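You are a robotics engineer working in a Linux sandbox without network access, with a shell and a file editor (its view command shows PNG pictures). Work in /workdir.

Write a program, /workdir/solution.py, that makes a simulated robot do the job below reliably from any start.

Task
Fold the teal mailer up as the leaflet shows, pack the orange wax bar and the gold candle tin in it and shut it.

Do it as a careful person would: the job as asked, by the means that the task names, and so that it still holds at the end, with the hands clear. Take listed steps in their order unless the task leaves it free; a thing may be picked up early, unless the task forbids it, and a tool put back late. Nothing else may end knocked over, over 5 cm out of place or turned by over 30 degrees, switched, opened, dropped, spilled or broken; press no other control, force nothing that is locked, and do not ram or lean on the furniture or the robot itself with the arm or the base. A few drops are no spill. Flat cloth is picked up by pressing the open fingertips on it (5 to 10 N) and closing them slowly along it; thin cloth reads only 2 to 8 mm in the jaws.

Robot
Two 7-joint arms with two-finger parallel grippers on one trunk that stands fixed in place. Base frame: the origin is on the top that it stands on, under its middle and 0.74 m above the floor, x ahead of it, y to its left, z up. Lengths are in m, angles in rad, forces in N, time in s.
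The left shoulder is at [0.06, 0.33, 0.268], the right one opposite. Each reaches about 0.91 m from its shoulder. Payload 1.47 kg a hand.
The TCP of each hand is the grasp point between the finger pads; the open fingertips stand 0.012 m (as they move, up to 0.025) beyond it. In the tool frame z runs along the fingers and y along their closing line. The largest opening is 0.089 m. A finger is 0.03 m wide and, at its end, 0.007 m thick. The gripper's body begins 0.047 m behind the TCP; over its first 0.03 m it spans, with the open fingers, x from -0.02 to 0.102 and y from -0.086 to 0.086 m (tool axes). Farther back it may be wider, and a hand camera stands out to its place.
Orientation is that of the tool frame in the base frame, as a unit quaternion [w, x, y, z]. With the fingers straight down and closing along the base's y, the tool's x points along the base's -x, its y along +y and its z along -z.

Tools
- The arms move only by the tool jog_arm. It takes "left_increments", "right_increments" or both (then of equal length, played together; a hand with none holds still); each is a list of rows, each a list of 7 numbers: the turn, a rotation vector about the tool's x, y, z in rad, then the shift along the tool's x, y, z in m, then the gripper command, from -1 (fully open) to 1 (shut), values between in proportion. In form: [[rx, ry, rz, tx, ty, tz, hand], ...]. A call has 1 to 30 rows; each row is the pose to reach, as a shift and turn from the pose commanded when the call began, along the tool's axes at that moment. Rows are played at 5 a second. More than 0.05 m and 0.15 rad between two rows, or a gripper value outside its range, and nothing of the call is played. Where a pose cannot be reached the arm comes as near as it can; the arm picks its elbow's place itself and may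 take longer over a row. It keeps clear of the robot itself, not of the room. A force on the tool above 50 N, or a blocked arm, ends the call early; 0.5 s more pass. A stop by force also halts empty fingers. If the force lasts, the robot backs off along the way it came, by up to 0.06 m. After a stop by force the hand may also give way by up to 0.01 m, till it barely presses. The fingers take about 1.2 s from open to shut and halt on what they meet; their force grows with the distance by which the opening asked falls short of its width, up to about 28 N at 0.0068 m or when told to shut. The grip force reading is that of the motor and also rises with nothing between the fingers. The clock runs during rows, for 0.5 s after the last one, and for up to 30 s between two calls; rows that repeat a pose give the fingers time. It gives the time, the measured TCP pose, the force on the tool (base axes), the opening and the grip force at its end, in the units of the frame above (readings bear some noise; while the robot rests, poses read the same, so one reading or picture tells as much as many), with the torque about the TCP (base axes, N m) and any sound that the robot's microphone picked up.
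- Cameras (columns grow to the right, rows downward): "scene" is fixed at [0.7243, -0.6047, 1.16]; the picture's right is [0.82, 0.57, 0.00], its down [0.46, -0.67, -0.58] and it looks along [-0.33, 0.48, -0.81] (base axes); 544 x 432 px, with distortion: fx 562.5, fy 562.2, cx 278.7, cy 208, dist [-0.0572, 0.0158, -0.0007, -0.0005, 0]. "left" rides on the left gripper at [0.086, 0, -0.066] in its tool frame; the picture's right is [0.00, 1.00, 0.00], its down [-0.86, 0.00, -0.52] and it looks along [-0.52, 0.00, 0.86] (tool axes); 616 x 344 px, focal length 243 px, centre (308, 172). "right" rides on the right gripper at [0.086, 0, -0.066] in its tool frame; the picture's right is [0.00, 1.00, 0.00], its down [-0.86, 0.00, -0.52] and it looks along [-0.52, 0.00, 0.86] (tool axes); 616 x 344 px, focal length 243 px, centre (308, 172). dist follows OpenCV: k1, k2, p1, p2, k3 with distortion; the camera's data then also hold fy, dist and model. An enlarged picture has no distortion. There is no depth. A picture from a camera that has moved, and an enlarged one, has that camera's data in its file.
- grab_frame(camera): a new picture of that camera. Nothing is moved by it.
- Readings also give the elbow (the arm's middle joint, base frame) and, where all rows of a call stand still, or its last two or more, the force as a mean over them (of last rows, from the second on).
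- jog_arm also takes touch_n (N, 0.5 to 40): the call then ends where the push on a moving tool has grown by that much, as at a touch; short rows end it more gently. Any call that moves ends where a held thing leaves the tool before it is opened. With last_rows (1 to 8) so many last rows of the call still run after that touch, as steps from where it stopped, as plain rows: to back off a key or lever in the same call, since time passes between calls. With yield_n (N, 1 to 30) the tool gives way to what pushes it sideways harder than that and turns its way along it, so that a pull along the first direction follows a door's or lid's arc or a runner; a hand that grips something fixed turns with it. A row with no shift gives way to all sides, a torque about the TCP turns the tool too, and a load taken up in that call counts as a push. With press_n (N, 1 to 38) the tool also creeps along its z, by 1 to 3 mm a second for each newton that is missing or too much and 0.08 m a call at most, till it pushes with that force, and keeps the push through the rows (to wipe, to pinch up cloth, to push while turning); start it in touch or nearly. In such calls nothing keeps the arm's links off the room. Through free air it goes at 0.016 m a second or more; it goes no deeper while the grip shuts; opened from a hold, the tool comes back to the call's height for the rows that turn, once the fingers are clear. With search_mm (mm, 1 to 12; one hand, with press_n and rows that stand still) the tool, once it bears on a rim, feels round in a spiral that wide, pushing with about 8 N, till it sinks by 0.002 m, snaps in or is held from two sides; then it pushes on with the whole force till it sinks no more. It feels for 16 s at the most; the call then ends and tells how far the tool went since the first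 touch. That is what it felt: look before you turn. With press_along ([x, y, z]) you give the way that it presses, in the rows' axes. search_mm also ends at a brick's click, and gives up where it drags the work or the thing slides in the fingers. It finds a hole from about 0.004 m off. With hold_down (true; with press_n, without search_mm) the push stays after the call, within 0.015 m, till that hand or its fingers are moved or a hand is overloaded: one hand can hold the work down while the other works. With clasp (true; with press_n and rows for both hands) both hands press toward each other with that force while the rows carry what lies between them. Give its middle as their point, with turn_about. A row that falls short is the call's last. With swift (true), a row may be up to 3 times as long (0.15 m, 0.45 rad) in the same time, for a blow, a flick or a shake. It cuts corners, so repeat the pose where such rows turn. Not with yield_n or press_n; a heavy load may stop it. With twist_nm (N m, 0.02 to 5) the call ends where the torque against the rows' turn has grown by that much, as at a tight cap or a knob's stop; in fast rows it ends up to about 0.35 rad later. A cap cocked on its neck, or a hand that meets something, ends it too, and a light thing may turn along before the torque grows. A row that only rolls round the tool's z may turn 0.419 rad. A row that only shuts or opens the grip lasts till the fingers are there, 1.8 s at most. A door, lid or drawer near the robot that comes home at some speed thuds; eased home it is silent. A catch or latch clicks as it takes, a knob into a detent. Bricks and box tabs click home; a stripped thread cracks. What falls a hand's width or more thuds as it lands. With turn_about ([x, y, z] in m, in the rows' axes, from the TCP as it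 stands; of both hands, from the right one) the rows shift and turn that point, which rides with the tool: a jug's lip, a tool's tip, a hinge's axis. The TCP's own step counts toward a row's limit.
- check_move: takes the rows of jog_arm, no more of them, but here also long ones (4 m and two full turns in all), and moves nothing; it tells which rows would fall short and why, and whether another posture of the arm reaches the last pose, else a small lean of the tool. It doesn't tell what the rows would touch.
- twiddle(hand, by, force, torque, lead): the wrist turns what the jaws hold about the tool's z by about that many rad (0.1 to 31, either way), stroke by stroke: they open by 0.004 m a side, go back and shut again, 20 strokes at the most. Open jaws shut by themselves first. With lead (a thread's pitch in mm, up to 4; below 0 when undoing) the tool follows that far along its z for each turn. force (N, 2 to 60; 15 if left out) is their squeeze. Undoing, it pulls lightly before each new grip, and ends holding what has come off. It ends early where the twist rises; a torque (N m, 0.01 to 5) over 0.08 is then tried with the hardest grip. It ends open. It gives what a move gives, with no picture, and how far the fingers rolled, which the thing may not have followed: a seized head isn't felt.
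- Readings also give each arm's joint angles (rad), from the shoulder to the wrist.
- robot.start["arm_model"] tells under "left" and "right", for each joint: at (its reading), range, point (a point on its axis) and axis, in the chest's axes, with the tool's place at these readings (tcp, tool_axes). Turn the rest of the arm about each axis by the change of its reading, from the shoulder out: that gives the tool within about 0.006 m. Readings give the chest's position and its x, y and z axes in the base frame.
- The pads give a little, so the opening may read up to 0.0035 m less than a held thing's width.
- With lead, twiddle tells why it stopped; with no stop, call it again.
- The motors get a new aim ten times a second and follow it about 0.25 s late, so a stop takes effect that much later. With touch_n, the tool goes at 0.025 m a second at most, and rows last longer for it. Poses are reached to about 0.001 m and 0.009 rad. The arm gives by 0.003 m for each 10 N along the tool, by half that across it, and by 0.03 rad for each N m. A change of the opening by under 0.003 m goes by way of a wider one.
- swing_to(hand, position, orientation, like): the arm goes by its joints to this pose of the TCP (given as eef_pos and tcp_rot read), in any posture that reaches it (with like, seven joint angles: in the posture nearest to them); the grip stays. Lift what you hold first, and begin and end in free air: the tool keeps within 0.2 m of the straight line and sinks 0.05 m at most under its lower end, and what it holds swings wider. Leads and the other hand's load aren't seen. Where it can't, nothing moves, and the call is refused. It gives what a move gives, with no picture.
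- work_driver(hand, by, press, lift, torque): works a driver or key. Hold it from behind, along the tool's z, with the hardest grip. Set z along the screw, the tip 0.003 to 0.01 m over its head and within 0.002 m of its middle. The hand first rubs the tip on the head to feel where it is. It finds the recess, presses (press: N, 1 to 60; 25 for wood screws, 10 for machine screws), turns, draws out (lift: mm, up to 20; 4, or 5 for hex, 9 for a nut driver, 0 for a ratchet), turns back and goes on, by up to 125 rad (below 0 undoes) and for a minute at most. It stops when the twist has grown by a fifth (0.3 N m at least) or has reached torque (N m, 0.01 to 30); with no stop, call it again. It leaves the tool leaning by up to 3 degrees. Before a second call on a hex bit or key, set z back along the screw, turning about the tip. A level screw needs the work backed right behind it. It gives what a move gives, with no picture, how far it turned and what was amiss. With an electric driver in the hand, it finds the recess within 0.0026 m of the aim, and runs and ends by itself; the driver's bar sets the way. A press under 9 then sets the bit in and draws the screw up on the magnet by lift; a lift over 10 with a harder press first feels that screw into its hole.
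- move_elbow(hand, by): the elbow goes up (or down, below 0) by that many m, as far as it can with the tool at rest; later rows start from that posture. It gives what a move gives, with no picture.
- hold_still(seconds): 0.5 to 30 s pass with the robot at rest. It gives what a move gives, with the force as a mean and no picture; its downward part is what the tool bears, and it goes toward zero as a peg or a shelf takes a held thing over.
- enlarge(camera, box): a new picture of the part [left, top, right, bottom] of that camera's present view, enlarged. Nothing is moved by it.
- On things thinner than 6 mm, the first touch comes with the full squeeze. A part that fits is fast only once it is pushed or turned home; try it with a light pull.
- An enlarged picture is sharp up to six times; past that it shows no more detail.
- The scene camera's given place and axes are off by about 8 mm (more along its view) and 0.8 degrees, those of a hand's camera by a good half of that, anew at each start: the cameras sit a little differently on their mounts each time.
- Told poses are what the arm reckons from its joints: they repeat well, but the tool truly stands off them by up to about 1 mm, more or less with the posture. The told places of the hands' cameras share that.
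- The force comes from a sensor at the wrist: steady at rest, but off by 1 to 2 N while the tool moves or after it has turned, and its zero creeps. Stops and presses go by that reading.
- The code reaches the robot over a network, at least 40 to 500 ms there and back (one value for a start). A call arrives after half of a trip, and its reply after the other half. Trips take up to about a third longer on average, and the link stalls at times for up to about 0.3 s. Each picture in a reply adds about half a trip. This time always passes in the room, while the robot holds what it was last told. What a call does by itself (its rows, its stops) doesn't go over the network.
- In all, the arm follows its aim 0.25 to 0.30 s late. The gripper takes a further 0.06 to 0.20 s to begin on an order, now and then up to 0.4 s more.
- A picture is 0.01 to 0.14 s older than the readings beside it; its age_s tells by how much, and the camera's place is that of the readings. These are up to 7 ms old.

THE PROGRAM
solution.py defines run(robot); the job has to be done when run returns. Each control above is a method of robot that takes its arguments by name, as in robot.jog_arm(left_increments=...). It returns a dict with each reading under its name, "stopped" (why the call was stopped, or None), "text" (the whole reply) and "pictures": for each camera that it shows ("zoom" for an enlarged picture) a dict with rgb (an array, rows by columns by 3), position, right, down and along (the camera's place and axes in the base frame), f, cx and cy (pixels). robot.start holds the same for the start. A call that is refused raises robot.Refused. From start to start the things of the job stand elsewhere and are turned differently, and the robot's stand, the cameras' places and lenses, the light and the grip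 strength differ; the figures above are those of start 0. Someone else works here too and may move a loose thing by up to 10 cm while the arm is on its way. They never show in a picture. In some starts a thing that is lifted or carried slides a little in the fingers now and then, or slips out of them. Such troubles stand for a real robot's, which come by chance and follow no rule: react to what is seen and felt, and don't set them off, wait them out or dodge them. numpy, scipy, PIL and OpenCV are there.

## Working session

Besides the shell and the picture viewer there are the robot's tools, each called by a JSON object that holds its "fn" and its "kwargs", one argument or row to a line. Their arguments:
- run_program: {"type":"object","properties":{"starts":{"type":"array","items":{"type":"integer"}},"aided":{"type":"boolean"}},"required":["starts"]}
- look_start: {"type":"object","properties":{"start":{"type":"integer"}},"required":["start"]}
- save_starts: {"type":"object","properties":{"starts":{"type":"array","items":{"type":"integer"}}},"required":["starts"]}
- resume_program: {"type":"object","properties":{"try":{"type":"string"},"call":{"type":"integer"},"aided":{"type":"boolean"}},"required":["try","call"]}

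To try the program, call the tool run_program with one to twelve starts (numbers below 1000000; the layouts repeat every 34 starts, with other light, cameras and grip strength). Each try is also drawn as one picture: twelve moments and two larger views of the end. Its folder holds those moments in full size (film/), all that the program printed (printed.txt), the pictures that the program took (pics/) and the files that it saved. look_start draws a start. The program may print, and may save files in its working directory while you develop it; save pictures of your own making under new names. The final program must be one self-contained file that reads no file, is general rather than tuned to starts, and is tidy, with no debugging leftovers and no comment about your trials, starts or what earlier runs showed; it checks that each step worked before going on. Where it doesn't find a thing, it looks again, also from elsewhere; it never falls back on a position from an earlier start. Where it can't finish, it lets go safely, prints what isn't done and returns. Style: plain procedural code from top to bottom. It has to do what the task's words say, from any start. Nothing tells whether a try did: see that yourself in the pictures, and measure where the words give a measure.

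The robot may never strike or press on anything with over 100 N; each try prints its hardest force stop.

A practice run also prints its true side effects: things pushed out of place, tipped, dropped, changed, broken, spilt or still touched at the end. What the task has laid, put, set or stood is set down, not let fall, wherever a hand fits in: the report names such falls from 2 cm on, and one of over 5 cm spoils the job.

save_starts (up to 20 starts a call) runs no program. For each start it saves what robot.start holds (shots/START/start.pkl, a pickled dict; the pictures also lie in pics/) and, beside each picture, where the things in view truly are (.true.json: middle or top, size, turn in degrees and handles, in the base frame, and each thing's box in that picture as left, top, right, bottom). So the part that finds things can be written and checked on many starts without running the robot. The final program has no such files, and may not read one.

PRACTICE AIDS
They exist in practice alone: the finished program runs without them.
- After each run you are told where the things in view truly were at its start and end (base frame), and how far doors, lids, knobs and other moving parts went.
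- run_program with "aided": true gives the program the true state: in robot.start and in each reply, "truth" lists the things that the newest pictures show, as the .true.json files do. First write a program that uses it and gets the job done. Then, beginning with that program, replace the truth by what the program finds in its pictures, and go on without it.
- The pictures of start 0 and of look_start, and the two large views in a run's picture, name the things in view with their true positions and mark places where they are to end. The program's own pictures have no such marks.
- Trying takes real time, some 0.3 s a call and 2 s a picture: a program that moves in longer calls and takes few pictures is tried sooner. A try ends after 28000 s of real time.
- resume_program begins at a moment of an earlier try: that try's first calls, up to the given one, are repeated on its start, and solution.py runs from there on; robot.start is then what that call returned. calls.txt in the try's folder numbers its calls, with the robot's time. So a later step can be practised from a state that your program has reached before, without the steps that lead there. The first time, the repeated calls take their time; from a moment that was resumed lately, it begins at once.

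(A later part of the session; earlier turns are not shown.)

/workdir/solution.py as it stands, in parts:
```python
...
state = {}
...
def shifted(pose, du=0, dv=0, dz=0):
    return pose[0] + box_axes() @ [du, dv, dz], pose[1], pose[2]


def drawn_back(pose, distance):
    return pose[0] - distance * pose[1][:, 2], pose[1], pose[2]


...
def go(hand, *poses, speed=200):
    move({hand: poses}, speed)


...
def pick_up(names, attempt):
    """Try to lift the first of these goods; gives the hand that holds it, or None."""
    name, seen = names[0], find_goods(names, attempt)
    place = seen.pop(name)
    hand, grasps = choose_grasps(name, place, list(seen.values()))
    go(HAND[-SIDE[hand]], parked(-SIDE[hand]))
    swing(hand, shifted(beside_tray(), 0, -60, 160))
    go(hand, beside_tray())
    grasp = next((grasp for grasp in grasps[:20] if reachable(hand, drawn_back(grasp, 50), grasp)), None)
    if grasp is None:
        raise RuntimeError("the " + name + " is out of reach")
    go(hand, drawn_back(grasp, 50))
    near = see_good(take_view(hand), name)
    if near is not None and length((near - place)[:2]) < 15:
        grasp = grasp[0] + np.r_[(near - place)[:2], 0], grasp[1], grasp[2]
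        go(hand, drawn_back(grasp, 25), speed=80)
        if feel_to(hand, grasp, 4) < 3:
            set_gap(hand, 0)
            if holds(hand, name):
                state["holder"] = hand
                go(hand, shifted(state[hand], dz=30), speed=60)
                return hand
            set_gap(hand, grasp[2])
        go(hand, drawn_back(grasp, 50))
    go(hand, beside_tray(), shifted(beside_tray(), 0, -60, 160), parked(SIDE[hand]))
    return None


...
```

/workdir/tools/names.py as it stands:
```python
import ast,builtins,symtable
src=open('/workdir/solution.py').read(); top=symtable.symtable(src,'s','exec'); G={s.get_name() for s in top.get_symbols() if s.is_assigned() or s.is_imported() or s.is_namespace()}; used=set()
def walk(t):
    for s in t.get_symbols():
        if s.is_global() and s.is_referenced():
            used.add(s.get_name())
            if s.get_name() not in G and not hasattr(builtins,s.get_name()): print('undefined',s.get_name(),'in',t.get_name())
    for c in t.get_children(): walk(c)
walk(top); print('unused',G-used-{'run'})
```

```bash
cd /workdir && cut -c1-190 runs/078_start235/say.txt | head -150
```

```text
== 7 pack_goods call 203 edge 403.0 F=90 B=86 fe-=90 fe+=90 be+=90 t-=93 o+=90 t+=93 i+=86 lid=4 M(371 -137 2 90 0) bar(159 237 9 5 0) tin(295 328 10 -140 0)
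204 380s slide_to L g2.7 R | M(336 -157 2 90 0) 
206   fit 0.79 (335.7 -153.7 89.7) d(-1 1 -0) err(-0.3 3.3 -0.3) lid=6 back=85
207 382s let_go L |  
208 384s let_go L | be-=90 o-=90 i-=87 
209 387s pack_goods L R |  
210 389s find_goods swing_to left |  
211   see wax bar  (159 236 5) true(159 237 9 5)
211   see candle tin  (294 328 39) true(295 328 10 40)
   grasp right heading 5 lean 28
212 392s pick_up L |  
213 395s pick_up swing_to right |  
214 397s pick_up R |  
215 399s pick_up R |  
216 check_move every row is in reach
217 401s pick_up R |  
218   see wax bar  (156 238 4) true(159 237 9 5)
219 403s pick_up R | bar(133 295 9 10 0) 
220 405s feel_to R | bar(126 309 9 10 0) 
221 407s pick_up R |  
222 409s pick_up R |  
223 410s pick_up R |  
224 415s pick_up R |  
225 417s find_goods swing_to left |  
226   see wax bar  (126 309 11) true(126 309 9 10)
226   see candle tin  (294 329 21) true(295 328 10 40)
   grasp right heading 11 lean 20
227 421s pick_up L |  
228 423s pick_up swing_to right |  
229 426s pick_up R |  
230 428s pick_up R |  
231 check_move every row is in reach
232 430s pick_up R |  
233   see wax bar  (122 309 11) true(126 309 9 10)
234 440s pick_up R |  
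235 442s feel_to R |  
236 445s pick_up R g42.0 |  
237 446s pick_up R e(-0 -0 -28) g42.0 |  !!["row 1 (row 1: the arm would meet the robot's body; short by 0.007 m and 0.0 rad)"]
238 447s pick_up R e(-0 -0 -28) g42.0 | bar(125 309 11 11 0) !!["row 1 (row 1: the arm would meet the robot's body; short by 0.009 m and 0.0 rad)"]
239 448s pick_up R e(-0 -0 -28) g42.0 |  !!["row 1 (row 1: the arm would meet the robot's body; short by 0.009 m and 0.0 rad)"]
240 449s pick_up R e(-0 -0 -28) g42.0 |  !!["row 1 (row 1: the arm would meet the robot's body; short by 0.009 m and 0.0 rad)"]
241 450s pick_up R e(-0 -0 -28) g42.0 |  !!["row 1 (row 1: the arm would meet the robot's body; short by 0.009 m and 0.0 rad)"]
242 451s pick_up R e(-0 -0 -28) g42.0 |  !!["row 1 (row 1: the arm would meet the robot's body; short by 0.009 m and 0.0 rad)"]
243 452s pick_up R e(-0 -0 -28) g42.0 |  !!["row 1 (row 1: the arm would meet the robot's body; short by 0.009 m and 0.0 rad)"]
244 452s pick_up R e(-0 -0 -28) g42.0 |  !!["row 1 (row 1: the arm would meet the robot's body; short by 0.009 m and 0.0 rad)"]
245 454s pick_up R e(-0 -0 -28) g42.0 |  !!["row 1 (row 1: the arm would meet the robot's body; short by 0.009 m and 0.0 rad)"]
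246 454s pick_up R e(-0 -0 -28) g42.0 |  !!["row 1 (row 1: the arm would meet the robot's body; short by 0.009 m and 0.0 rad)"]
TROUBLE RuntimeError('a move keeps falling short')
250 456s stand_clear L |  
251 458s stand_clear L |  
252 459s feel_to R e(0 -0 7) g42.0 | bar(125 310 9 11 0) !!['STOP stopped in row 2 (right hand): the force on the tool changed by as muc']
253 461s stand_clear R |  
254 464s stand_clear R e(-1 1 -68) |  !!['row 11 (row 11: the arm is stretched; short by 0.01 m and 0.0 rad)']
255 465s stand_clear R e(-2 2 -66) |  !!['row 1 (row 1: the arm is stretched; short by 0.012 m and 0.0 rad)']
256 466s stand_clear R e(-3 1 -63) |  !!['row 1 (row 1: the arm is stretched; short by 0.011 m and 0.0 rad)']
257 466s stand_clear R e(-4 1 -60) |  !!['row 1 (row 1: the arm is stretched; short by 0.01 m and 0.0 rad)']
258 468s stand_clear R e(-5 1 -58) |  !!['row 1 (row 1: the arm is stretched; short by 0.009 m and 0.0 rad)']
259 468s stand_clear R e(-5 2 -56) |  !!['row 1 (row 1: the arm is stretched; short by 0.018 m and 0.0 rad)']
260 469s stand_clear R e(-6 2 -54) |  !!['row 1 (row 1: the arm is stretched; short by 0.016 m and 0.0 rad)']
261 470s stand_clear R e(-7 2 -51) |  !!['row 1 (row 1: the arm is stretched; short by 0.015 m and 0.0 rad)']
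262 472s stand_clear R e(-7 2 -49) |  !!['row 1 (row 1: the arm is stretched; short by 0.014 m and 0.0 rad)']
263 472s stand_clear R e(-7 2 -47) |  !!['row 1 (row 1: the arm is stretched; short by 0.013 m and 0.0 rad)']
264 476s try_step swing_to right |  
265 477s try_step R |  
266 480s try_step swing_to left |  
267 481s try_step L |  
268 483s try_step L R |  
269 484s try_step swing_to left |  
271   fit 0.96 (336.3 -156.3 90.2) d(1 -3 1) err(0.3 0.7 0.2) lid=6 back=86
272 486s approach L |  
274   fit 0.93 (336.3 -156.7 89.9) d(-0 -0 -0) err(0.3 0.3 -0.1) lid=5 back=87
275 489s hold_front L |  
276 491s hold_front L g2.7 |  
277 492s slide_to L g2.7 R | M(337 -155 2 90 0) 
279   fit 0.85 (337.8 -153.0 89.6) d(1 2 -0) err(0.8 2.0 -0.4) lid=6 back=85
280 494s let_go L |  
281 496s let_go L |  
282 499s pack_goods L R |  
283 501s find_goods swing_to left |  
284   see wax bar  (127 308 12) true(125 310 9 11)
284   see candle tin  (294 328 40) true(295 328 10 40)
   grasp right heading -3 lean 20
285 504s pick_up L |  
286 507s pick_up swing_to right |  
287 509s pick_up R |  
288 510s pick_up R |  
289 check_move every row is in reach
290 513s pick_up R |  
291   see wax bar  (123 310 12) true(125 310 9 11)
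292 517s pick_up R |  
293 519s feel_to R |  
294 521s pick_up R g42.0 | bar(121 319 9 -3 0) 
295 522s pick_up R e(0 0 -12) g42.0 | bar(121 319 26 -3 0) !!["row 3 (row 3: the arm would meet the robot's body; short by 0.012 m and 0.0 rad)"]
296 525s put_in R g42.0 | bar(309 47 38 0 1) 
297   see wax bar (30,) (305 47 0) true(309 47 38 0)
298 532s feel_to R g42.0 | bar(310 47 9 0 1) 
299 534s put_in R |  
300 538s tidy_tray R |  
302   fit 0.99 (338.2 -153.9 90.0) d(0 -1 0) err(1.2 1.1 -0.0) lid=7 back=85
302   see wax bar (3,) (313 45 -1) true(310 47 9 0)
302   see candle tin (3,) None true(295 328 10 40)
303 543s pack_goods R |  
304 545s find_goods swing_to left |  
305   see wax bar  (309 48 0) true(310 47 9 0)
305   see candle tin  (294 328 37) true(295 328 10 40)
   grasp right heading 30 lean 12
306 550s pick_up L |  
307 551s pick_up swing_to right |  
308 553s pick_up R |  
309 555s pick_up R |  
310 check_move every row is in reach
311 557s pick_up R |  
312   see wax bar  (309 46 0) true(310 47 9 0)
313 559s pick_up R |  
314 561s feel_to R |  
315 563s pick_up R g42.0 | bar(309 47 9 30 0) 
316 564s pick_up R g42.0 | bar(309 47 38 30 0) 
317 566s put_in R g42.0 | bar(344 46 37 0 0) 
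318   see wax bar (30,) (342 46 0) true(344 46 37 0)
320   fit 0.83 (338.2 -153.9 90.0) d(-0 -0 0) err(1.2 1.1 0.0) lid=6 back=85
321 571s put_in R g42.0 | bar(344 45 98 0 0) 
322 573s approach R g42.0 | bar(335 -189 88 1 7) 
324   fit 0.91 (336.0 -154.2 89.7) d(-2 -0 -0) err(-1.0 0.8 -0.3) lid=7 back=85
325 575s put_in R g42.0 | bar(332 -189 88 1 7) 
326 579s feel_to R e(-0 0 3) g42.0 | bar(332 -189 14 1 7) !!['STOP stopped in row 15 (right hand): the force on the tool changed by as mu']
327 580s put_in R | bar(332 -189 12 1 0) 
328 584s tidy_tray R |  
330   fit 0.98 (338.2 -153.9 90.0) d(2 0 0) err(1.2 1.1 -0.0) lid=7 back=85
330   see wax bar (3,) (333 -186 0) true(332 -189 12 1)
330   see candle tin (3,) None true(295 328 10 40)
331 590s pack_goods R |  
332 592s find_goods swing_to left |  
333   see candle tin  (294 328 19) true(295 328 10 40)
   grasp right heading -60 lean 28
334 596s pick_up L |  
335 599s pick_up swing_to right |  
336 601s pick_up R |  
337 602s pick_up R |  
338 check_move every row is in reach
339 605s pick_up R |  
340   see candle tin  (294 333 22) true(295 328 10 40)
341 608s pick_up R |  
342 610s feel_to R |  
343 613s pick_up R g53.6 |  
344 614s pick_up R g53.6 | tin(296 329 40 -141 0) 
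345 617s put_in R g53.6 | tin(347 46 40 -81 0) 
346   see candle tin (30,) (343 46 -10) true(347 46 40 99)
348   fit 0.88 (337.6 -155.5 90.0) d(-1 -2 -0) err(0.6 -0.5 -0.0) lid=6 back=85
349 621s put_in R g53.6 | tin(347 46 100 -81 0) 
350 623s approach R g53.6 | tin(337 -124 93 -82 9) 
```

```bash
cd /workdir && python - <<'P'
import sys
sys.path.insert(0,'tools'); from ed import *
rep("go(hand, shifted(state[hand], dz=30), speed=60)\n                return hand","go(hand, drawn_back(state[hand], 32), speed=60)\n                return hand")
P
tools/mk final && python tools/names.py; cp solution.py final_079.py; cp -r prog prog_079; cat prog/c_tray.py
```

```text
unused set()
# ---------------------------------------------------------------- handling the mailer

def resting(side):
    """A pose beside the mailer that is clear of it and has it in view."""
    ahead = max(0, side * (state["box"][2] - 90))
    return tip(turn(UP, -side * ahead) @ [side * 175, -70, 160], outward(side, 8, -8, 20 + ahead), 80)


def rest(routes):
    """Lead hands along their routes to their resting poses."""
    move({hand: [*route, resting(SIDE[hand])] for hand, route in routes.items()})
    for hand in routes:
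        untwist(hand)


def survey_pose(side, second=False):
    if second:
        return np.array([275.0, side * 150 - 70, 240]), pointing_down(side * 90), 89
    return np.array([355.0, side * 170 - 55, 280]), pointing_down(0), 89


def locate():
    """Find the mailer from where the hands are, or else from higher up."""
    views = look()
    if views is None:
        free = {hand: state[hand] for hand in SIDE if hand != state["holder"]}
        move({hand: [with_gap(shifted(pose, SIDE[hand] * 30, -20, 80), 80)] for hand, pose in free.items()})
        views = look()
        move({hand: [pose] for hand, pose in free.items()})
    if views is None:
        raise RuntimeError("the mailer is not seen in the shape that it should have")
    return views


def confirm_place():
    """Make sure that the mailer lies where it was thought to; gives the views."""
    before, views = state["box"], locate()
    if length(state["box"] - before) > 9:
        raise RuntimeError("the mailer has shifted")
    return views


def confirm_crease(views, name, candidates):
    """Make sure that a crease stands at the first of these angles rather than at another."""
    state["fold"][name] = crease_angle(views, name, candidates)
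    if state["fold"][name] != candidates[0]:
        raise RuntimeError(f"the crease {name} is not folded")


def approach(hand, route):
    """Follow a route to just short of the mailer, and follow the mailer if it has moved meanwhile."""
    go(hand, *route())
    for _ in range(3):
        locate()
        if length(route()[-1][0] - state[hand][0]) < 8:
            return
        go(hand, *route()[-2:])


def hold_front(side, u=50, axes=lambda side: outward(side, 15)):
    """Pinch the upright front wall from above with the hand of this side."""
    hand = HAND[side]
    for _ in range(3):
        approach(hand, lambda: [tip((side * (u + 15), -70, 125), axes(side), 40),
                                tip((side * u, -59, 90), axes(side), 40)])
        go(hand, *[tip((side * u, v, z), axes(side), 40) for v, z in ((-59, 80), (-59, 28), (-56.5, 28))])
        go(hand, tip((side * u, -56.5, 28), axes(side)))
        if 1.5 < gap_of(hand) < 6:
            state["holder"], state["fold"]["front"] = hand, 90
            return
        go(hand, tip((side * u, -59, 28), axes(side), 40), tip((side * u, -59, 90), axes(side), 40))
    raise RuntimeError("the front wall could not be gripped")


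def let_go():
    """Open the holding hand, draw it straight back and rest it."""
    hand = state["holder"]
    set_gap(hand, 30)
    state["holder"] = None
    rest({hand: [drawn_back(state[hand], 70)]})


def slide_to(inset, y, heading):
    """Slide the held mailer to `inset` behind the table's edge; the other hand keeps pace."""
    goal = np.array([state["edge"] - inset, y, heading], float)
    steps = int(max(length((goal - state["box"])[:2]) / 14, abs(goal[2] - state["box"][2]) / 3.5)) + 1
    position, axes, gap = state[state["holder"]]
    position, axes, routes = to_box(position), box_axes().T @ axes, {hand: [] for hand in SIDE}
    for box in np.linspace(state["box"], goal, steps + 1)[1:]:
        state["box"] = box
        for hand, route in routes.items():
            holding = to_base(position), box_axes() @ axes, gap
            route.append(holding if hand == state["holder"] else resting(SIDE[hand]))
    move(routes)
    untwist(HAND[-SIDE[state["holder"]]])


def hold_at(side, inset, y, heading, **grip):
    """End with the mailer at the given place and its front wall held by the hand of this side."""
    for _ in range(4):
        if state["holder"] not in (None, HAND[side]):
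            let_go()
        if state["holder"] is None:
            hold_front(side, **grip)
        slide_to(inset, y, heading)
        goal = state["box"]
        locate()
        if gap_of(HAND[side]) > 1.5 and length(state["box"] - goal) < 10:
            return
        let_go()
    raise RuntimeError("the mailer does not stay in the grip")


def press_down(hand, force):
    """Press the resting fingertips down, and a little toward the shoulder so that they do not skid."""
    way = 0.4 * unit((state["shoulder"][hand] - state[hand][0]) * [1, 1, 0]) - UP
    for _ in range(3):
        lack = force - force_on(hand)[2]
        if lack < 4:
            return
        position, axes, gap = state[hand]
        go(hand, (position + way * lack / 2.2, axes, gap), speed=30)


def overfold(hand, end, pushing):
    """Push the front (-1) or back (+1) wall on to well past upright, as card springs back."""
    asked = 135
    for _ in range(5):
        position, axes, _ = measured(hand)
        _, v, z = to_box(position + axes @ [-15, 0, tip_reach(0)])
        lack = 145.5 - atan2(z - 1.5, end * v - 56.5)
        if lack < 1 or length(force_on(hand)) > 22:
            break
        asked += min(8, lack)
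        go(hand, pushing(asked), speed=30)
    dwell(6)


# ---------------------------------------------------------------- folding the tray

def survey():
    """Find the flat blank and the table's edge, and calibrate the hand cameras on the blank."""
    for side in (-1, 1):
        swing(HAND[side], survey_pose(side))
    views = []
    for lift in (0, 60):
        for second in (False, True):
            move({HAND[side]: [shifted(survey_pose(side, second), dz=lift)] for side in HAND})
            views += [take_view(hand) for hand in SIDE]
        state["box"] = np.array([220.0, -60, 90])
        share, box, _, mounts = fit_outline(views[-4:], search_mailer(views[-2:], 200, 180), True)
        if share > 0.6 and abs(box[2] - 90) < 50:
            state.update(box=box, mounts=mounts)
            state["edge"] = find_table_edge(views[-2:])
            if state["edge"] is not None:
                return
    raise RuntimeError("no flat mailer is seen with its front wall toward a free table edge ahead")


def drag_to_edge():
    """Stroke the blank with the fingertips until its front wall overhangs the table; it follows in part.

    Fingertips dig in when pushed away from their shoulder, so strokes to the right are the right hand's.
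    """
    def stand_aside(side):
        position = np.array([state["edge"] + 40, side * 255 - 50, 230])
        if length(state[HAND[side]][0] - position) > 20:
            swing(HAND[side], (position, pointing_down(side * 22 - 22), 89))

    follows, depth, guard = np.array([0.43, 0.53]), 3, 18
    for _ in range(24):
        middle = state["box"][:2]
        lack = [state["edge"] - 80 + 0.7 * abs(state["box"][2] - 90), WORK_Y] - middle
        if abs(lack[0]) < 8 and abs(lack[1]) < 20:
            stand_aside(-1)
            return
        stroke = np.clip(lack / follows, [-105, -150], [105, 150]) * ([1, 0] if abs(lack[1]) < 20 else [0, 1])
        side = -1 if stroke[1] < 0 else 1
        hand, axes = HAND[side], pointing_down(side * 20)
        start = np.r_[np.maximum(middle - 0.3 * stroke, [150, -1000]),
                      tip_reach(0) + 3 - depth * (2 if stroke[1] else 1)]
        stand_aside(-side)
        swing(hand, (start + 90 * UP, axes, 0))
        go(hand, (start + 12 * UP, axes, 0))
        go(hand, (start, axes, 0), speed=15)
        if feel_to(hand, (start + np.r_[stroke, 0], axes, 0), guard) > 5:
            depth, guard = max(1.5, depth - 0.75), min(26, guard + 2)
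        state["box"] = state["box"] + np.r_[(state[hand][0] - start)[:2] * follows, 0]
        go(hand, shifted(state[hand], dz=100))
        locate()
    raise RuntimeError("the blank could not be drawn to the table's edge")


def raise_front_wall():
    """Pin the floor with the left hand and sweep the overhanging front wall up with the right."""
    def slanting():
        return pointing_down(np.clip(state["box"][2] - 90, -20, 10), 45)

    def pushing(angle):
        radius, back = (62.5, -14) if angle <= 45 else (48.5, 0)
        point = (-24, -56.5 - radius * cos(angle) - 1.5 * sin(angle), 1.5 + radius * sin(angle) - 1.5 * cos(angle))
        return tip(point, slanting(), 0, (-15, np.clip(30 * (slanting().T @ box_axes())[1, 1], -7, 7), back))

    def pinning(z):
        return tip((10, 30, z), stance(min(0, 45 - state["box"][2]), 18, 10), 0, (15, 0, 0))

    drag_to_edge()
    move({"left": [pinning(45)], "right": [tip((-24, -160, 60), slanting())]})
    confirm_place()
    go("left", pinning(12), pinning(-3), speed=50)
    press_down("left", 20)
    go("right", tip((-24, -142, -22), slanting(), 0, (-15, 0, 0)), pushing(-8))
    go("right", *[pushing(angle) for angle in range(0, 136, 5)], speed=100)
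    overfold("right", -1, pushing)
    go("right", *[pushing(angle) for angle in range(140, 60, -10)], speed=100)
    state["fold"].update({"front": 84, ("front ear", 1): -8, ("front ear", -1): -8})
    rest({hand: [shifted(state[hand], dz=80)] for hand in SIDE})
    confirm_crease(locate(), "front", (84, 45, 0))


def wall_grip(z, gap=0):
    return tip((35, -56.5, z), stance(0), gap)


def tip_over_edge(inset):
    """Lever the blank up by its front wall, which may slide in the fingers; gives the height at which it is held."""
    z = 28
    go("left", *[pitched(wall_grip(z), -inset, 0, angle) for angle in range(3, 40, 3)])
    for _ in range(4):
        tilt = tilt_angle(take_view("right"), inset)
        if tilt >= 34:
            return z
        z = max(4, z - (56.5 - inset) * tan(37 - tilt))
        go("left", pitched(wall_grip(z), -inset, 0, 39), speed=20)
    go("left", *[pitched(wall_grip(z), -inset, 0, angle) for angle in range(36, -1, -3)])
    raise RuntimeError("the blank did not tip up")


def raise_back_wall():
    """Tip the blank up by its front wall, catch the lid from below, press the floor flat and push on."""
    def pushing(angle):
        radius = np.interp(angle, [45, 80, 95], [205, 140, 52])
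        point = (np.interp(angle, [45, 90], [15, 70]), 56.5 + radius * cos(angle) + 1.5 * sin(angle),
                 1.5 + radius * sin(angle) - 1.5 * cos(angle))
        axes = stance(90, np.interp(angle, [45, 90, 140], [0, -15, -5]), np.interp(angle, [115, 145], [45, 20]))
        return tip(point, axes, 0, (-15, 0, 0))

    def corridor(x, y, heading):
        return np.array([x, y, 240.0]), pointing_down(heading), 0

    def pinning(z):
        return tip((135, -20, z), stance(0, 35), 0, (15, 0, 0))

    inset = min(18, state["edge"] - 320)
    if state["box"][2] > 96:
        hold_at(-1, 40, WORK_Y, 90)
    hold_at(1, inset, WORK_Y, 90, u=35, axes=outward)
    go("right", corridor(290, -280, -20), corridor(195, -190, 70), corridor(170, -135, 180),
       tip((15, 300, 150), stance(90, 0, 45)))
    held = tip_over_edge(inset)
    go("right", pitched(pitched(pushing(45), -58, 0, -32), -inset, 0, 32))
    go("left", pitched(wall_grip(held), -inset, 0, 32))
    state["box"] = np.array([state["edge"] - 63, state["box"][1], 90])
    move({"left": [pitched(wall_grip(held), -58, 0, 32)], "right": [pushing(45)]}, speed=50)
    set_gap("left", 36)
    state["holder"] = None
    go("left", pitched(wall_grip(100, 36), -58, 0, 32), pinning(90), pinning(35))
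    state["box"][0] += 4
    go("left", pinning(4), speed=40)
    press_down("left", 22)
    state["fold"]["lid"] = 10
    if crease_angle([take_view("left")], "back", (35, 12, 0)) == 35:
        go("right", *[pushing(angle) for angle in (50, 55, 60, 65, 70, 75, 80, 83, 86, 89, 92, 95)], speed=100)
        go("right", *[pushing(angle) for angle in range(100, 136, 5)], speed=100)
        overfold("right", 1, pushing)
        go("right", *[pushing(angle) for angle in range(140, 99, -10)], speed=100)
        go("right", tip((60, 100, 75), stance(90, 0, 30)), tip((30, 135, 150), stance(90)))
    move({"left": [shifted(state["left"], 0, 0, 60), resting(1)], "right": [tip((20, 135, 275), stance(90))]})
    swing("right", shifted(resting(-1), 100, 0, 170))
    rest({hand: [] for hand in SIDE})
    state["fold"].update({"front": 84, "lid": 2, ("back ear", 1): -10, ("back ear", -1): -10})
    confirm_crease([take_view(hand) for hand in SIDE], "back", (85, 60, 30, 15, 0))
    locate()


def straighten_back_wall():
    """Draw the lid forward by its top edge until its weight no longer tilts the back wall."""
    def route(*points):
        return [tip(point, stance(0, 8)) for point in points]

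    for reach in (6, -2, -10):
        if state["fold"]["back"] + state["fold"]["lid"] >= 88:
            return
        go("left", *route((120, -10, 250), (45, 40, 250), (45, 140, 245), (45, 140, 205)))
        go("left", *route((45, reach, 205)), speed=100)
        dwell(2)
        rest({"left": route((45, 75, 205), (45, 80, 250), (120, -10, 250))})
        state["fold"].update(back=87, lid=4)
        locate()


def fold_ears(side):
    """Sweep the back ear and then the front ear of one side in."""
    def pushing(end, angle, radius, z, axes):
        point = (side * (95 + radius * cos(angle) + 1.5 * sin(angle)),
                 end * (57.5 + end - radius * sin(angle) + 1.5 * cos(angle)), z)
        return tip_against(point, (side * sin(angle), end * cos(angle), 0), axes)

    def front(angle):
        axes = outward(side, 12, np.interp(angle, [90, 140], [-12, -4]), np.interp(angle, [60, 140], [0, 50]))
        return pushing(-1, angle, 38, 28, axes)

    def back(angle):
        forward, lean = np.interp(angle, [20, 100], [0, 85]), np.interp(angle, [20, 95], [39, 22])
        axes = pointing_down(state["box"][2] - 90 + side * (90 - forward), lean)
        return pushing(1, angle, np.interp(angle, [0, 90], [42, 36]), np.interp(angle, [80, 160], [38, 28]), axes)

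    def beside():
        return tip((side * 185, 40, 80), back(0)[1])

    hand = HAND[side]
    if side < 0:
        hold_at(1, 35, WORK_Y, 120, u=68, axes=lambda side: stance(180, 25))
    else:
        hold_at(-1, 35, WORK_Y + 25, 70)
    go(hand, beside(), shifted(back(-40), side * 45, 0, 5), back(-40))
    go(hand, *[back(angle) for angle in np.linspace(-33, 155 + 8 * side, 20)], speed=100)
    dwell(4)
    go(hand, *[back(angle) for angle in range(150, 69, -10)], shifted(back(65), side * 20, -20, 50))
    go(hand, shifted(front(-45), dz=45), front(-45))
    go(hand, *[front(angle) for angle in range(-33, 148, 10)], speed=100)
    dwell(4)
    go(hand, *[front(angle) for angle in range(140, 69, -10)], shifted(front(65), dz=50), beside())
    state["fold"].update({("front ear", side): 87, ("back ear", side): 83})
    near = take_view(hand)
    rest({hand: []})
    confirm_crease(confirm_place(), ("back ear", side), (83, 20, 0))
    confirm_crease([near], ("front ear", side), (87, -8))
    slide_to(37, WORK_Y, 93)


def roll_side_wall(side):
    """Lift the outer wall, roll the inner wall over the ears and push till its tabs click home."""
    def lifting(angle):
        point = (side * (98 + 105 * cos(angle) + 8 * sin(angle)), -53, 1.5 + 105 * sin(angle) - 1.5 * cos(angle))
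        return tip(point, stance(-90, 0, -45), 0, (-15, 0, -16))

    def tipping(angle):
        point = (side * (95 + 44 * cos(angle) + 11 * sin(angle)), -54.5, 64.5 + 44 * sin(angle) - 8 * cos(angle))
        ahead = np.interp(angle, [90, 120], [0, 16])
        return tip(point, stance(-90, 0, -45), 0, (ahead - 15, 0, ahead - 16))

    def rolling(angle):
        twist, radius = np.interp(angle, [150, 190], [0, 1]), np.interp(angle, [150, 230], [44, 52])
        axes = outward(side, np.interp(angle, [200, 250], [0, -8]), 40 * twist - 45, 90 - 90 * twist)
        normal = np.array([side * sin(angle), 0, -cos(angle)])
        margin = 5 + np.abs(axes.T @ box_axes() @ normal) @ [15, 6.5, 0]
        return tip([side * (95 + radius * cos(angle)), 30 * twist - 45, 64.5 + radius * sin(angle)]
                   + margin * normal, axes)

    def pushing(u):
        return tip((side * u, -15, np.interp(u, [66, 120], [14, 24])), outward(side, -8, -5), 0, (15, 0, 0))

    def over(u, v, z):
        return tip((side * u, v, z), outward(side, -6, -5))

    def press_top():
        go(hand, over(93, 0, 80))
        for z in (60, 57, 54):
            go(hand, over(93, 0, z), speed=30)
            home = force_on(hand)[2] > 18 and state["clicks"] >= clicks + 2
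            if home:
                break
        rest({hand: [over(93, -20, 120)]})
        return home

    hand, clicks = HAND[side], state["clicks"]
    hold_at(-side, 33, WORK_Y, 90)
    if side > 0:
        straighten_back_wall()
    go(hand, tip((side * 201, -110, 60), stance(-90, 0, -45)),
       tip((side * 201, -85, -18), stance(-90, 0, -45), 0, (-15, 0, 0)), lifting(-5))
    go(hand, *[lifting(angle) for angle in range(5, 86, 10)], *[tipping(angle) for angle in range(100, 141, 10)],
       *[rolling(angle) for angle in range(150, 241, 10)], speed=100)
    go(hand, pushing(66), pushing(100), speed=30)
    for u in range(106, 123, 4):
        go(hand, pushing(u), speed=30)
        if abs(force_on(hand)[0]) > 17:
            break
    go(hand, shifted(pushing(u - 12), dz=-8), over(64, -15, 22), speed=60)
    go(hand, over(64, -10, 80))
    unrolled = dict(state["fold"])
    state["fold"].update({(name, side): 90 for name in ("front ear", "back ear", "outer", "top", "inner")})
    if not press_top() and look() is not None:
        go(hand, over(93, -20, 120))
        press_top()
    if state["clicks"] < clicks + 2:
        state["fold"] = unrolled
        raise RuntimeError("the tabs of a side wall did not click home")
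```

{"fn": "run_program", "kwargs": {
  "starts": [238,239,240,241,242,243,244,245,246,247,248,249]
}}

```text
start 238: the program ran to its end; ended at 611 s after 323 calls; force stops 0; side effects: none; picture: runs/079_start238/film.png
truly, at the start (base frame, m): teal mailer middle [0.24, -0.115, 0.002], turned 91.0 degrees; orange wax bar middle [0.048, 0.105, 0.009], turned 20.0 degrees; teal mailer inside top [0.236, -0.115, 0.003], turned 91.0 degrees; gold candle tin middle [0.314, 0.165, 0.01], turned 108.0 degrees; teal mailer left front ear middle [0.328, -0.233, 0.002], turned to -0.0 degrees (shut 90.0, open 0.0); teal mailer front wall middle [0.327, -0.113, 0.002], turned to 0.0 degrees (shut 90.0, open 0.0); teal mailer left outer wall middle [0.242, -0.245, 0.002], turned to 0.0 degrees (shut 90.0, open 0.0); teal mailer right front ear middle [0.324, 0.007, 0.002], turned to -0.0 degrees (shut 90.0, open 0.0); teal mailer left wall top middle [0.242, -0.279, 0.002], turned to 0.0 degrees (shut 90.0, open 0.0); teal mailer right inner wall middle [0.236, 0.084, 0.002], turned to 0.0 degrees (shut 90.0, open 0.0); teal mailer left inner wall middle [0.243, -0.314, 0.002], turned to 0.0 degrees (shut 90.0, open 0.0); teal mailer right wall top middle [0.237, 0.05, 0.002], turned to 0.0 degrees (shut 90.0, open 0.0); teal mailer right outer wall middle [0.237, 0.015, 0.002], turned to -0.0 degrees (shut 90.0, open 0.0); teal mailer left back ear middle [0.155, -0.236, 0.002], turned to 0.0 degrees (shut 90.0, open 0.0); teal mailer back wall middle [0.151, -0.116, 0.002], turned to -0.0 degrees (shut 90.0, open 0.0); teal mailer right back ear middle [0.151, 0.004, 0.002], turned to 0.0 degrees (shut 90.0, open 0.0)
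truly, at the end (base frame, m): teal mailer right wall top middle [0.346, 0.056, 0.064], turned to 92.3 degrees (shut 90.0, open 0.0); teal mailer left wall top middle [0.342, -0.135, 0.064], turned to 92.5 degrees (shut 90.0, open 0.0); teal mailer right outer wall middle [0.346, 0.059, 0.033], turned to 89.6 degrees (shut 90.0, open 0.0); teal mailer left outer wall middle [0.342, -0.138, 0.033], turned to 89.6 degrees (shut 90.0, open 0.0); teal mailer right lid wing middle [0.345, 0.048, 0.039], turned to 90.1 degrees (shut 90.0, open 0.0); teal mailer left lid wing middle [0.341, -0.127, 0.039], turned to 89.3 degrees (shut 90.0, open 0.0); teal mailer right inner wall middle [0.346, 0.052, 0.033], turned to 87.0 degrees (shut 90.0, open 0.0); teal mailer left inner wall middle [0.342, -0.131, 0.033], turned to 86.9 degrees (shut 90.0, open 0.0); teal mailer lid middle [0.344, -0.039, 0.062], turned to 91.2 degrees (shut 90.0, open 0.0); teal mailer front wall middle [0.401, -0.041, 0.033], turned to 89.1 degrees (shut 90.0, open 0.0); teal mailer back wall middle [0.288, -0.038, 0.033], turned to 91.2 degrees (shut 90.0, open 0.0); thumb nut middle [0.293, -0.515, 0.008], turned -90.0 degrees; vent pipe middle [0.208, -0.522, 0.039], turned -90.0 degrees; pipe rack middle [0.208, -0.55, 0.01], turned 90.0 degrees; vent pipe middle [0.208, -0.578, 0.039], turned -90.0 degrees
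truly, parts that move: teal mailer left front ear turns from 90 (shut) to 0 (open) degrees: -0 at the start, -10.8 to 148.7 on the way, 89.5 at the end; teal mailer front wall turns from 90 (shut) to 0 (open) degrees: 0 at the start, 0 to 140.1 on the way, 89.1 at the end; teal mailer left outer wall turns from 90 (shut) to 0 (open) degrees: 0 at the start, 0 to 90.3 on the way, 89.6 at the end; teal mailer right front ear turns from 90 (shut) to 0 (open) degrees: -0 at the start, -10.8 to 149.3 on the way, 89.5 at the end; teal mailer left wall top turns from 90 (shut) to 0 (open) degrees: 0 at the start, 0 to 99.1 on the way, 92.5 at the end; teal mailer right inner wall turns from 90 (shut) to 0 (open) degrees: 0 at the start, 0 to 109.4 on the way, 87 at the end; teal mailer left inner wall turns from 90 (shut) to 0 (open) degrees: 0 at the start, 0 to 109 on the way, 86.9 at the end; teal mailer right wall top turns from 90 (shut) to 0 (open) degrees: 0 at the start, 0 to 98.4 on the way, 92.3 at the end
The mailer is folded, packed and shut.

start 239: the program ran to its end; ended at 606 s after 338 calls; force stops 0; side effects: none; picture: runs/079_start239/film.png
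truly, at the start (base frame, m): teal mailer middle [0.181, -0.077, 0.002], turned 122.0 degrees; orange wax bar middle [0.212, 0.272, 0.009], turned -130.0 degrees; teal mailer inside top [0.178, -0.079, 0.003], turned 122.0 degrees; gold candle tin middle [0.284, 0.117, 0.01], turned -51.0 degrees; teal mailer left front ear middle [0.318, -0.132, 0.002], turned to -0.0 degrees (shut 90.0, open 0.0); teal mailer left outer wall middle [0.25, -0.187, 0.002], turned to 0.0 degrees (shut 90.0, open 0.0); teal mailer left wall top middle [0.269, -0.216, 0.002], turned to 0.0 degrees (shut 90.0, open 0.0); teal mailer front wall middle [0.255, -0.03, 0.002], turned to 0.0 degrees (shut 90.0, open 0.0); teal mailer left inner wall middle [0.287, -0.245, 0.002], turned to 0.0 degrees (shut 90.0, open 0.0); teal mailer left back ear middle [0.172, -0.224, 0.002], turned to 0.0 degrees (shut 90.0, open 0.0); teal mailer right front ear middle [0.19, 0.071, 0.002], turned to -0.0 degrees (shut 90.0, open 0.0); teal mailer back wall middle [0.106, -0.124, 0.002], turned to -0.0 degrees (shut 90.0, open 0.0); teal mailer right outer wall middle [0.112, 0.033, 0.002], turned to -0.0 degrees (shut 90.0, open 0.0); teal mailer left lid wing middle [0.092, -0.263, 0.002], turned to 0.0 degrees (shut 90.0, open 0.0)
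truly, at the end (base frame, m): teal mailer right wall top middle [0.349, 0.057, 0.064], turned to 92.4 degrees (shut 90.0, open 0.0); teal mailer left wall top middle [0.34, -0.133, 0.064], turned to 92.7 degrees (shut 90.0, open 0.0); teal mailer right outer wall middle [0.349, 0.06, 0.033], turned to 89.6 degrees (shut 90.0, open 0.0); teal mailer right lid wing middle [0.347, 0.049, 0.039], turned to 90.0 degrees (shut 90.0, open 0.0); teal mailer right inner wall middle [0.348, 0.053, 0.033], turned to 86.9 degrees (shut 90.0, open 0.0); teal mailer left outer wall middle [0.339, -0.137, 0.033], turned to 89.6 degrees (shut 90.0, open 0.0); teal mailer left lid wing middle [0.339, -0.126, 0.039], turned to 89.0 degrees (shut 90.0, open 0.0); teal mailer left inner wall middle [0.34, -0.13, 0.033], turned to 86.6 degrees (shut 90.0, open 0.0); teal mailer lid middle [0.344, -0.038, 0.062], turned to 91.2 degrees (shut 90.0, open 0.0); teal mailer front wall middle [0.401, -0.041, 0.033], turned to 89.1 degrees (shut 90.0, open 0.0); teal mailer tuck flap middle [0.398, -0.041, 0.032], turned to 88.4 degrees (shut 90.0, open 0.0); teal mailer back wall middle [0.288, -0.036, 0.033], turned to 91.2 degrees (shut 90.0, open 0.0); thumb nut middle [0.293, -0.515, 0.008], turned -90.0 degrees; vent pipe middle [0.208, -0.522, 0.039], turned -90.0 degrees; pipe rack middle [0.208, -0.55, 0.01], turned 90.0 degrees
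truly, parts that move: teal mailer left front ear turns from 90 (shut) to 0 (open) degrees: -0 at the start, -11 to 150.9 on the way, 89.5 at the end; teal mailer left outer wall turns from 90 (shut) to 0 (open) degrees: 0 at the start, 0 to 90.4 on the way, 89.6 at the end; teal mailer left wall top turns from 90 (shut) to 0 (open) degrees: 0 at the start, 0 to 96.7 on the way, 92.7 at the end; teal mailer front wall turns from 90 (shut) to 0 (open) degrees: 0 at the start, 0 to 140.2 on the way, 89.1 at the end; teal mailer left inner wall turns from 90 (shut) to 0 (open) degrees: 0 at the start, 0 to 109 on the way, 86.6 at the end; teal mailer left back ear turns from 90 (shut) to 0 (open) degrees: 0 at the start, -27.5 to 144.5 on the way, 89.5 at the end; teal mailer right front ear turns from 90 (shut) to 0 (open) degrees: -0 at the start, -11 to 148.1 on the way, 89.5 at the end; teal mailer back wall turns from 90 (shut) to 0 (open) degrees: -0 at the start, -1.3 to 147.6 on the way, 91.2 at the end
The mailer is folded, packed and shut.

start 240: the program ran to its end; ended at 586 s after 319 calls; force stops 0; side effects: none; picture: runs/079_start240/film.png
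truly, at the start (base frame, m): teal mailer middle [0.217, -0.103, 0.002], turned 83.0 degrees; orange wax bar middle [0.299, 0.221, 0.009], turned -103.0 degrees; teal mailer inside top [0.213, -0.102, 0.003], turned 83.0 degrees; teal mailer front wall middle [0.305, -0.113, 0.002], turned to 0.0 degrees (shut 90.0, open 0.0); teal mailer right front ear middle [0.318, 0.006, 0.002], turned to -0.0 degrees (shut 90.0, open 0.0); teal mailer left front ear middle [0.289, -0.232, 0.002], turned to -0.0 degrees (shut 90.0, open 0.0); teal mailer right inner wall middle [0.242, 0.095, 0.002], turned to 0.0 degrees (shut 90.0, open 0.0); teal mailer right outer wall middle [0.233, 0.026, 0.002], turned to -0.0 degrees (shut 90.0, open 0.0); teal mailer right wall top middle [0.237, 0.061, 0.002], turned to 0.0 degrees (shut 90.0, open 0.0); teal mailer left outer wall middle [0.202, -0.232, 0.002], turned to 0.0 degrees (shut 90.0, open 0.0); teal mailer left wall top middle [0.197, -0.266, 0.002], turned to 0.0 degrees (shut 90.0, open 0.0); teal mailer back wall middle [0.13, -0.092, 0.002], turned to -0.0 degrees (shut 90.0, open 0.0); teal mailer right back ear middle [0.146, 0.027, 0.002], turned to 0.0 degrees (shut 90.0, open 0.0); teal mailer left inner wall middle [0.193, -0.3, 0.002], turned to 0.0 degrees (shut 90.0, open 0.0); teal mailer left back ear middle [0.117, -0.211, 0.002], turned to 0.0 degrees (shut 90.0, open 0.0)
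truly, at the end (base frame, m): teal mailer right wall top middle [0.349, 0.058, 0.064], turned to 92.6 degrees (shut 90.0, open 0.0); teal mailer left wall top middle [0.344, -0.132, 0.064], turned to 92.5 degrees (shut 90.0, open 0.0); teal mailer right outer wall middle [0.349, 0.062, 0.033], turned to 89.6 degrees (shut 90.0, open 0.0); teal mailer right lid wing middle [0.348, 0.05, 0.039], turned to 90.9 degrees (shut 90.0, open 0.0); teal mailer left outer wall middle [0.344, -0.135, 0.033], turned to 89.6 degrees (shut 90.0, open 0.0); teal mailer right inner wall middle [0.349, 0.054, 0.033], turned to 86.7 degrees (shut 90.0, open 0.0); teal mailer left lid wing middle [0.343, -0.124, 0.039], turned to 89.8 degrees (shut 90.0, open 0.0); teal mailer left inner wall middle [0.344, -0.128, 0.033], turned to 86.8 degrees (shut 90.0, open 0.0); teal mailer lid middle [0.346, -0.037, 0.062], turned to 91.2 degrees (shut 90.0, open 0.0); teal mailer front wall middle [0.403, -0.038, 0.033], turned to 89.1 degrees (shut 90.0, open 0.0); teal mailer back wall middle [0.291, -0.036, 0.033], turned to 91.2 degrees (shut 90.0, open 0.0); thumb nut middle [0.293, -0.515, 0.008], turned -90.0 degrees; pipe rack middle [0.208, -0.55, 0.01], turned 90.0 degrees
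truly, parts that move: teal mailer front wall turns from 90 (shut) to 0 (open) degrees: 0 at the start, 0 to 141.9 on the way, 89.1 at the end; teal mailer right front ear turns from 90 (shut) to 0 (open) degrees: -0 at the start, -14.4 to 150 on the way, 89.5 at the end; teal mailer left front ear turns from 90 (shut) to 0 (open) degrees: -0 at the start, -14.4 to 148.5 on the way, 89.5 at the end; teal mailer right inner wall turns from 90 (shut) to 0 (open) degrees: 0 at the start, 0 to 109 on the way, 86.7 at the end; teal mailer right outer wall turns from 90 (shut) to 0 (open) degrees: -0 at the start, -0 to 90.4 on the way, 89.6 at the end; teal mailer right wall top turns from 90 (shut) to 0 (open) degrees: 0 at the start, 0 to 97.8 on the way, 92.6 at the end; teal mailer left outer wall turns from 90 (shut) to 0 (open) degrees: 0 at the start, 0 to 90.4 on the way, 89.6 at the end; teal mailer left wall top turns from 90 (shut) to 0 (open) degrees: 0 at the start, 0 to 97.9 on the way, 92.5 at the end
The mailer is folded, packed and shut.

start 241: the program ran to its end; ended at 567 s after 325 calls; force stops 0; side effects: none; picture: runs/079_start241/film.png
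truly, at the start (base frame, m): teal mailer middle [0.203, -0.082, 0.002], turned 89.0 degrees; orange wax bar middle [0.259, 0.335, 0.009], turned -96.0 degrees; teal mailer inside top [0.199, -0.082, 0.003], turned 89.0 degrees; gold candle tin middle [0.138, 0.22, 0.01], turned 99.0 degrees; teal mailer right front ear middle [0.292, 0.036, 0.002], turned to -0.0 degrees (shut 90.0, open 0.0); teal mailer front wall middle [0.291, -0.084, 0.002], turned to 0.0 degrees (shut 90.0, open 0.0); teal mailer left front ear middle [0.288, -0.204, 0.002], turned to -0.0 degrees (shut 90.0, open 0.0); teal mailer right outer wall middle [0.206, 0.048, 0.002], turned to -0.0 degrees (shut 90.0, open 0.0); teal mailer right wall top middle [0.206, 0.082, 0.002], turned to 0.0 degrees (shut 90.0, open 0.0); teal mailer right inner wall middle [0.207, 0.117, 0.002], turned to 0.0 degrees (shut 90.0, open 0.0); teal mailer left outer wall middle [0.201, -0.212, 0.002], turned to 0.0 degrees (shut 90.0, open 0.0); teal mailer right back ear middle [0.119, 0.039, 0.002], turned to 0.0 degrees (shut 90.0, open 0.0); teal mailer left wall top middle [0.2, -0.247, 0.002], turned to 0.0 degrees (shut 90.0, open 0.0); teal mailer back wall middle [0.115, -0.081, 0.002], turned to -0.0 degrees (shut 90.0, open 0.0)
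truly, at the end (base frame, m): teal mailer right wall top middle [0.346, 0.063, 0.064], turned to 92.6 degrees (shut 90.0, open 0.0); teal mailer left wall top middle [0.342, -0.127, 0.064], turned to 92.6 degrees (shut 90.0, open 0.0); teal mailer right outer wall middle [0.346, 0.067, 0.033], turned to 89.6 degrees (shut 90.0, open 0.0); teal mailer right lid wing middle [0.345, 0.055, 0.039], turned to 89.0 degrees (shut 90.0, open 0.0); teal mailer right inner wall middle [0.346, 0.059, 0.033], turned to 86.8 degrees (shut 90.0, open 0.0); teal mailer left outer wall middle [0.342, -0.131, 0.033], turned to 89.6 degrees (shut 90.0, open 0.0); teal mailer left lid wing middle [0.341, -0.119, 0.039], turned to 89.0 degrees (shut 90.0, open 0.0); teal mailer left inner wall middle [0.342, -0.123, 0.033], turned to 86.8 degrees (shut 90.0, open 0.0); teal mailer lid middle [0.343, -0.032, 0.062], turned to 91.2 degrees (shut 90.0, open 0.0); teal mailer front wall middle [0.401, -0.033, 0.033], turned to 89.2 degrees (shut 90.0, open 0.0); teal mailer back wall middle [0.288, -0.031, 0.033], turned to 91.2 degrees (shut 90.0, open 0.0); thumb nut middle [0.293, -0.465, 0.008], turned -90.0 degrees; vent pipe middle [0.208, -0.472, 0.039], turned -90.0 degrees; pipe rack middle [0.208, -0.5, 0.01], turned 90.0 degrees; vent pipe middle [0.208, -0.528, 0.039], turned -90.0 degrees
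truly, parts that move: teal mailer right front ear turns from 90 (shut) to 0 (open) degrees: -0 at the start, -6.1 to 150.8 on the way, 89.5 at the end; teal mailer front wall turns from 90 (shut) to 0 (open) degrees: 0 at the start, 0 to 137.9 on the way, 89.2 at the end; teal mailer left front ear turns from 90 (shut) to 0 (open) degrees: -0 at the start, -6.1 to 150.8 on the way, 89.5 at the end; teal mailer right outer wall turns from 90 (shut) to 0 (open) degrees: -0 at the start, -0.1 to 90.4 on the way, 89.6 at the end; teal mailer right wall top turns from 90 (shut) to 0 (open) degrees: 0 at the start, 0 to 98.7 on the way, 92.6 at the end; teal mailer right inner wall turns from 90 (shut) to 0 (open) degrees: 0 at the start, 0 to 109.1 on the way, 86.8 at the end; teal mailer left outer wall turns from 90 (shut) to 0 (open) degrees: 0 at the start, 0 to 90.4 on the way, 89.6 at the end; teal mailer right back ear turns from 90 (shut) to 0 (open) degrees: 0 at the start, -27.8 to 156.4 on the way, 89.5 at the end
The mailer is folded, packed and shut.

start 242: the program ran to its end; ended at 533 s after 312 calls; force stops 0; side effects: none; picture: runs/079_start242/film.png
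truly, at the start (base frame, m): teal mailer middle [0.262, -0.079, 0.002], turned 94.0 degrees; orange wax bar middle [0.176, 0.265, 0.009], turned -58.0 degrees; teal mailer inside top [0.258, -0.079, 0.003], turned 94.0 degrees; gold candle tin middle [0.28, 0.234, 0.01], turned 70.0 degrees; teal mailer front wall middle [0.35, -0.073, 0.002], turned to 0.0 degrees (shut 90.0, open 0.0); teal mailer left front ear middle [0.356, -0.193, 0.002], turned to -0.0 degrees (shut 90.0, open 0.0); teal mailer right front ear middle [0.341, 0.046, 0.002], turned to -0.0 degrees (shut 90.0, open 0.0); teal mailer left outer wall middle [0.27, -0.209, 0.002], turned to 0.0 degrees (shut 90.0, open 0.0); teal mailer left wall top middle [0.273, -0.244, 0.002], turned to 0.0 degrees (shut 90.0, open 0.0); teal mailer right inner wall middle [0.249, 0.12, 0.002], turned to 0.0 degrees (shut 90.0, open 0.0); teal mailer right outer wall middle [0.254, 0.051, 0.002], turned to -0.0 degrees (shut 90.0, open 0.0); teal mailer left inner wall middle [0.275, -0.278, 0.002], turned to 0.0 degrees (shut 90.0, open 0.0); teal mailer right wall top middle [0.251, 0.086, 0.002], turned to 0.0 degrees (shut 90.0, open 0.0); teal mailer back wall middle [0.174, -0.085, 0.002], turned to -0.0 degrees (shut 90.0, open 0.0); teal mailer left back ear middle [0.183, -0.204, 0.002], turned to 0.0 degrees (shut 90.0, open 0.0); teal mailer right back ear middle [0.168, 0.035, 0.002], turned to 0.0 degrees (shut 90.0, open 0.0)
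truly, at the end (base frame, m): teal mailer right wall top middle [0.356, 0.057, 0.064], turned to 92.5 degrees (shut 90.0, open 0.0); teal mailer left wall top middle [0.347, -0.133, 0.064], turned to 92.4 degrees (shut 90.0, open 0.0); teal mailer right outer wall middle [0.356, 0.061, 0.033], turned to 89.6 degrees (shut 90.0, open 0.0); teal mailer right lid wing middle [0.354, 0.049, 0.039], turned to 89.6 degrees (shut 90.0, open 0.0); teal mailer right inner wall middle [0.355, 0.054, 0.033], turned to 86.8 degrees (shut 90.0, open 0.0); teal mailer left outer wall middle [0.347, -0.136, 0.033], turned to 89.6 degrees (shut 90.0, open 0.0); teal mailer left lid wing middle [0.347, -0.125, 0.039], turned to 89.0 degrees (shut 90.0, open 0.0); teal mailer left inner wall middle [0.348, -0.129, 0.033], turned to 86.9 degrees (shut 90.0, open 0.0); teal mailer lid middle [0.351, -0.038, 0.062], turned to 91.2 degrees (shut 90.0, open 0.0); teal mailer front wall middle [0.408, -0.04, 0.033], turned to 89.1 degrees (shut 90.0, open 0.0); teal mailer tuck flap middle [0.405, -0.04, 0.032], turned to 88.4 degrees (shut 90.0, open 0.0); teal mailer back wall middle [0.296, -0.035, 0.033], turned to 91.2 degrees (shut 90.0, open 0.0); thumb nut middle [0.293, -0.515, 0.008], turned -90.0 degrees; vent pipe middle [0.208, -0.522, 0.039], turned -90.0 degrees; pipe rack middle [0.208, -0.55, 0.01], turned 90.0 degrees; vent pipe middle [0.208, -0.578, 0.039], turned -90.0 degrees
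truly, parts that move: teal mailer front wall turns from 90 (shut) to 0 (open) degrees: 0 at the start, 0 to 144.4 on the way, 89.1 at the end; teal mailer left front ear turns from 90 (shut) to 0 (open) degrees: -0 at the start, -21.6 to 150.1 on the way, 89.5 at the end; teal mailer right front ear turns from 90 (shut) to 0 (open) degrees: -0 at the start, -21.6 to 150.2 on the way, 89.5 at the end; teal mailer left outer wall turns from 90 (shut) to 0 (open) degrees: 0 at the start, 0 to 90.4 on the way, 89.6 at the end; teal mailer left wall top turns from 90 (shut) to 0 (open) degrees: 0 at the start, 0 to 96.8 on the way, 92.4 at the end; teal mailer right inner wall turns from 90 (shut) to 0 (open) degrees: 0 at the start, 0 to 109 on the way, 86.8 at the end; teal mailer right outer wall turns from 90 (shut) to 0 (open) degrees: -0 at the start, -0.1 to 90.5 on the way, 89.6 at the end; teal mailer left inner wall turns from 90 (shut) to 0 (open) degrees: 0 at the start, 0 to 109.2 on the way, 86.9 at the end
The mailer is folded, packed and shut.

start 243: the program ran to its end; ended at 595 s after 320 calls; force stops 0; side effects: none; picture: runs/079_start243/film.png
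truly, at the start (base frame, m): teal mailer middle [0.247, -0.039, 0.002], turned 86.0 degrees; orange wax bar middle [0.118, 0.197, 0.009], turned -126.0 degrees; teal mailer inside top [0.243, -0.039, 0.003], turned 86.0 degrees; teal mailer front wall middle [0.335, -0.045, 0.002], turned to 0.0 degrees (shut 90.0, open 0.0); teal mailer left front ear middle [0.326, -0.165, 0.002], turned to -0.0 degrees (shut 90.0, open 0.0); teal mailer right front ear middle [0.342, 0.075, 0.002], turned to -0.0 degrees (shut 90.0, open 0.0); teal mailer left outer wall middle [0.239, -0.169, 0.002], turned to 0.0 degrees (shut 90.0, open 0.0); teal mailer right outer wall middle [0.256, 0.09, 0.002], turned to -0.0 degrees (shut 90.0, open 0.0); teal mailer left wall top middle [0.236, -0.204, 0.002], turned to 0.0 degrees (shut 90.0, open 0.0); teal mailer right inner wall middle [0.26, 0.159, 0.002], turned to 0.0 degrees (shut 90.0, open 0.0); teal mailer right wall top middle [0.258, 0.125, 0.002], turned to 0.0 degrees (shut 90.0, open 0.0); teal mailer left inner wall middle [0.234, -0.238, 0.002], turned to 0.0 degrees (shut 90.0, open 0.0); teal mailer back wall middle [0.159, -0.034, 0.002], turned to -0.0 degrees (shut 90.0, open 0.0); teal mailer left back ear middle [0.153, -0.153, 0.002], turned to 0.0 degrees (shut 90.0, open 0.0); teal mailer right back ear middle [0.169, 0.086, 0.002], turned to 0.0 degrees (shut 90.0, open 0.0)
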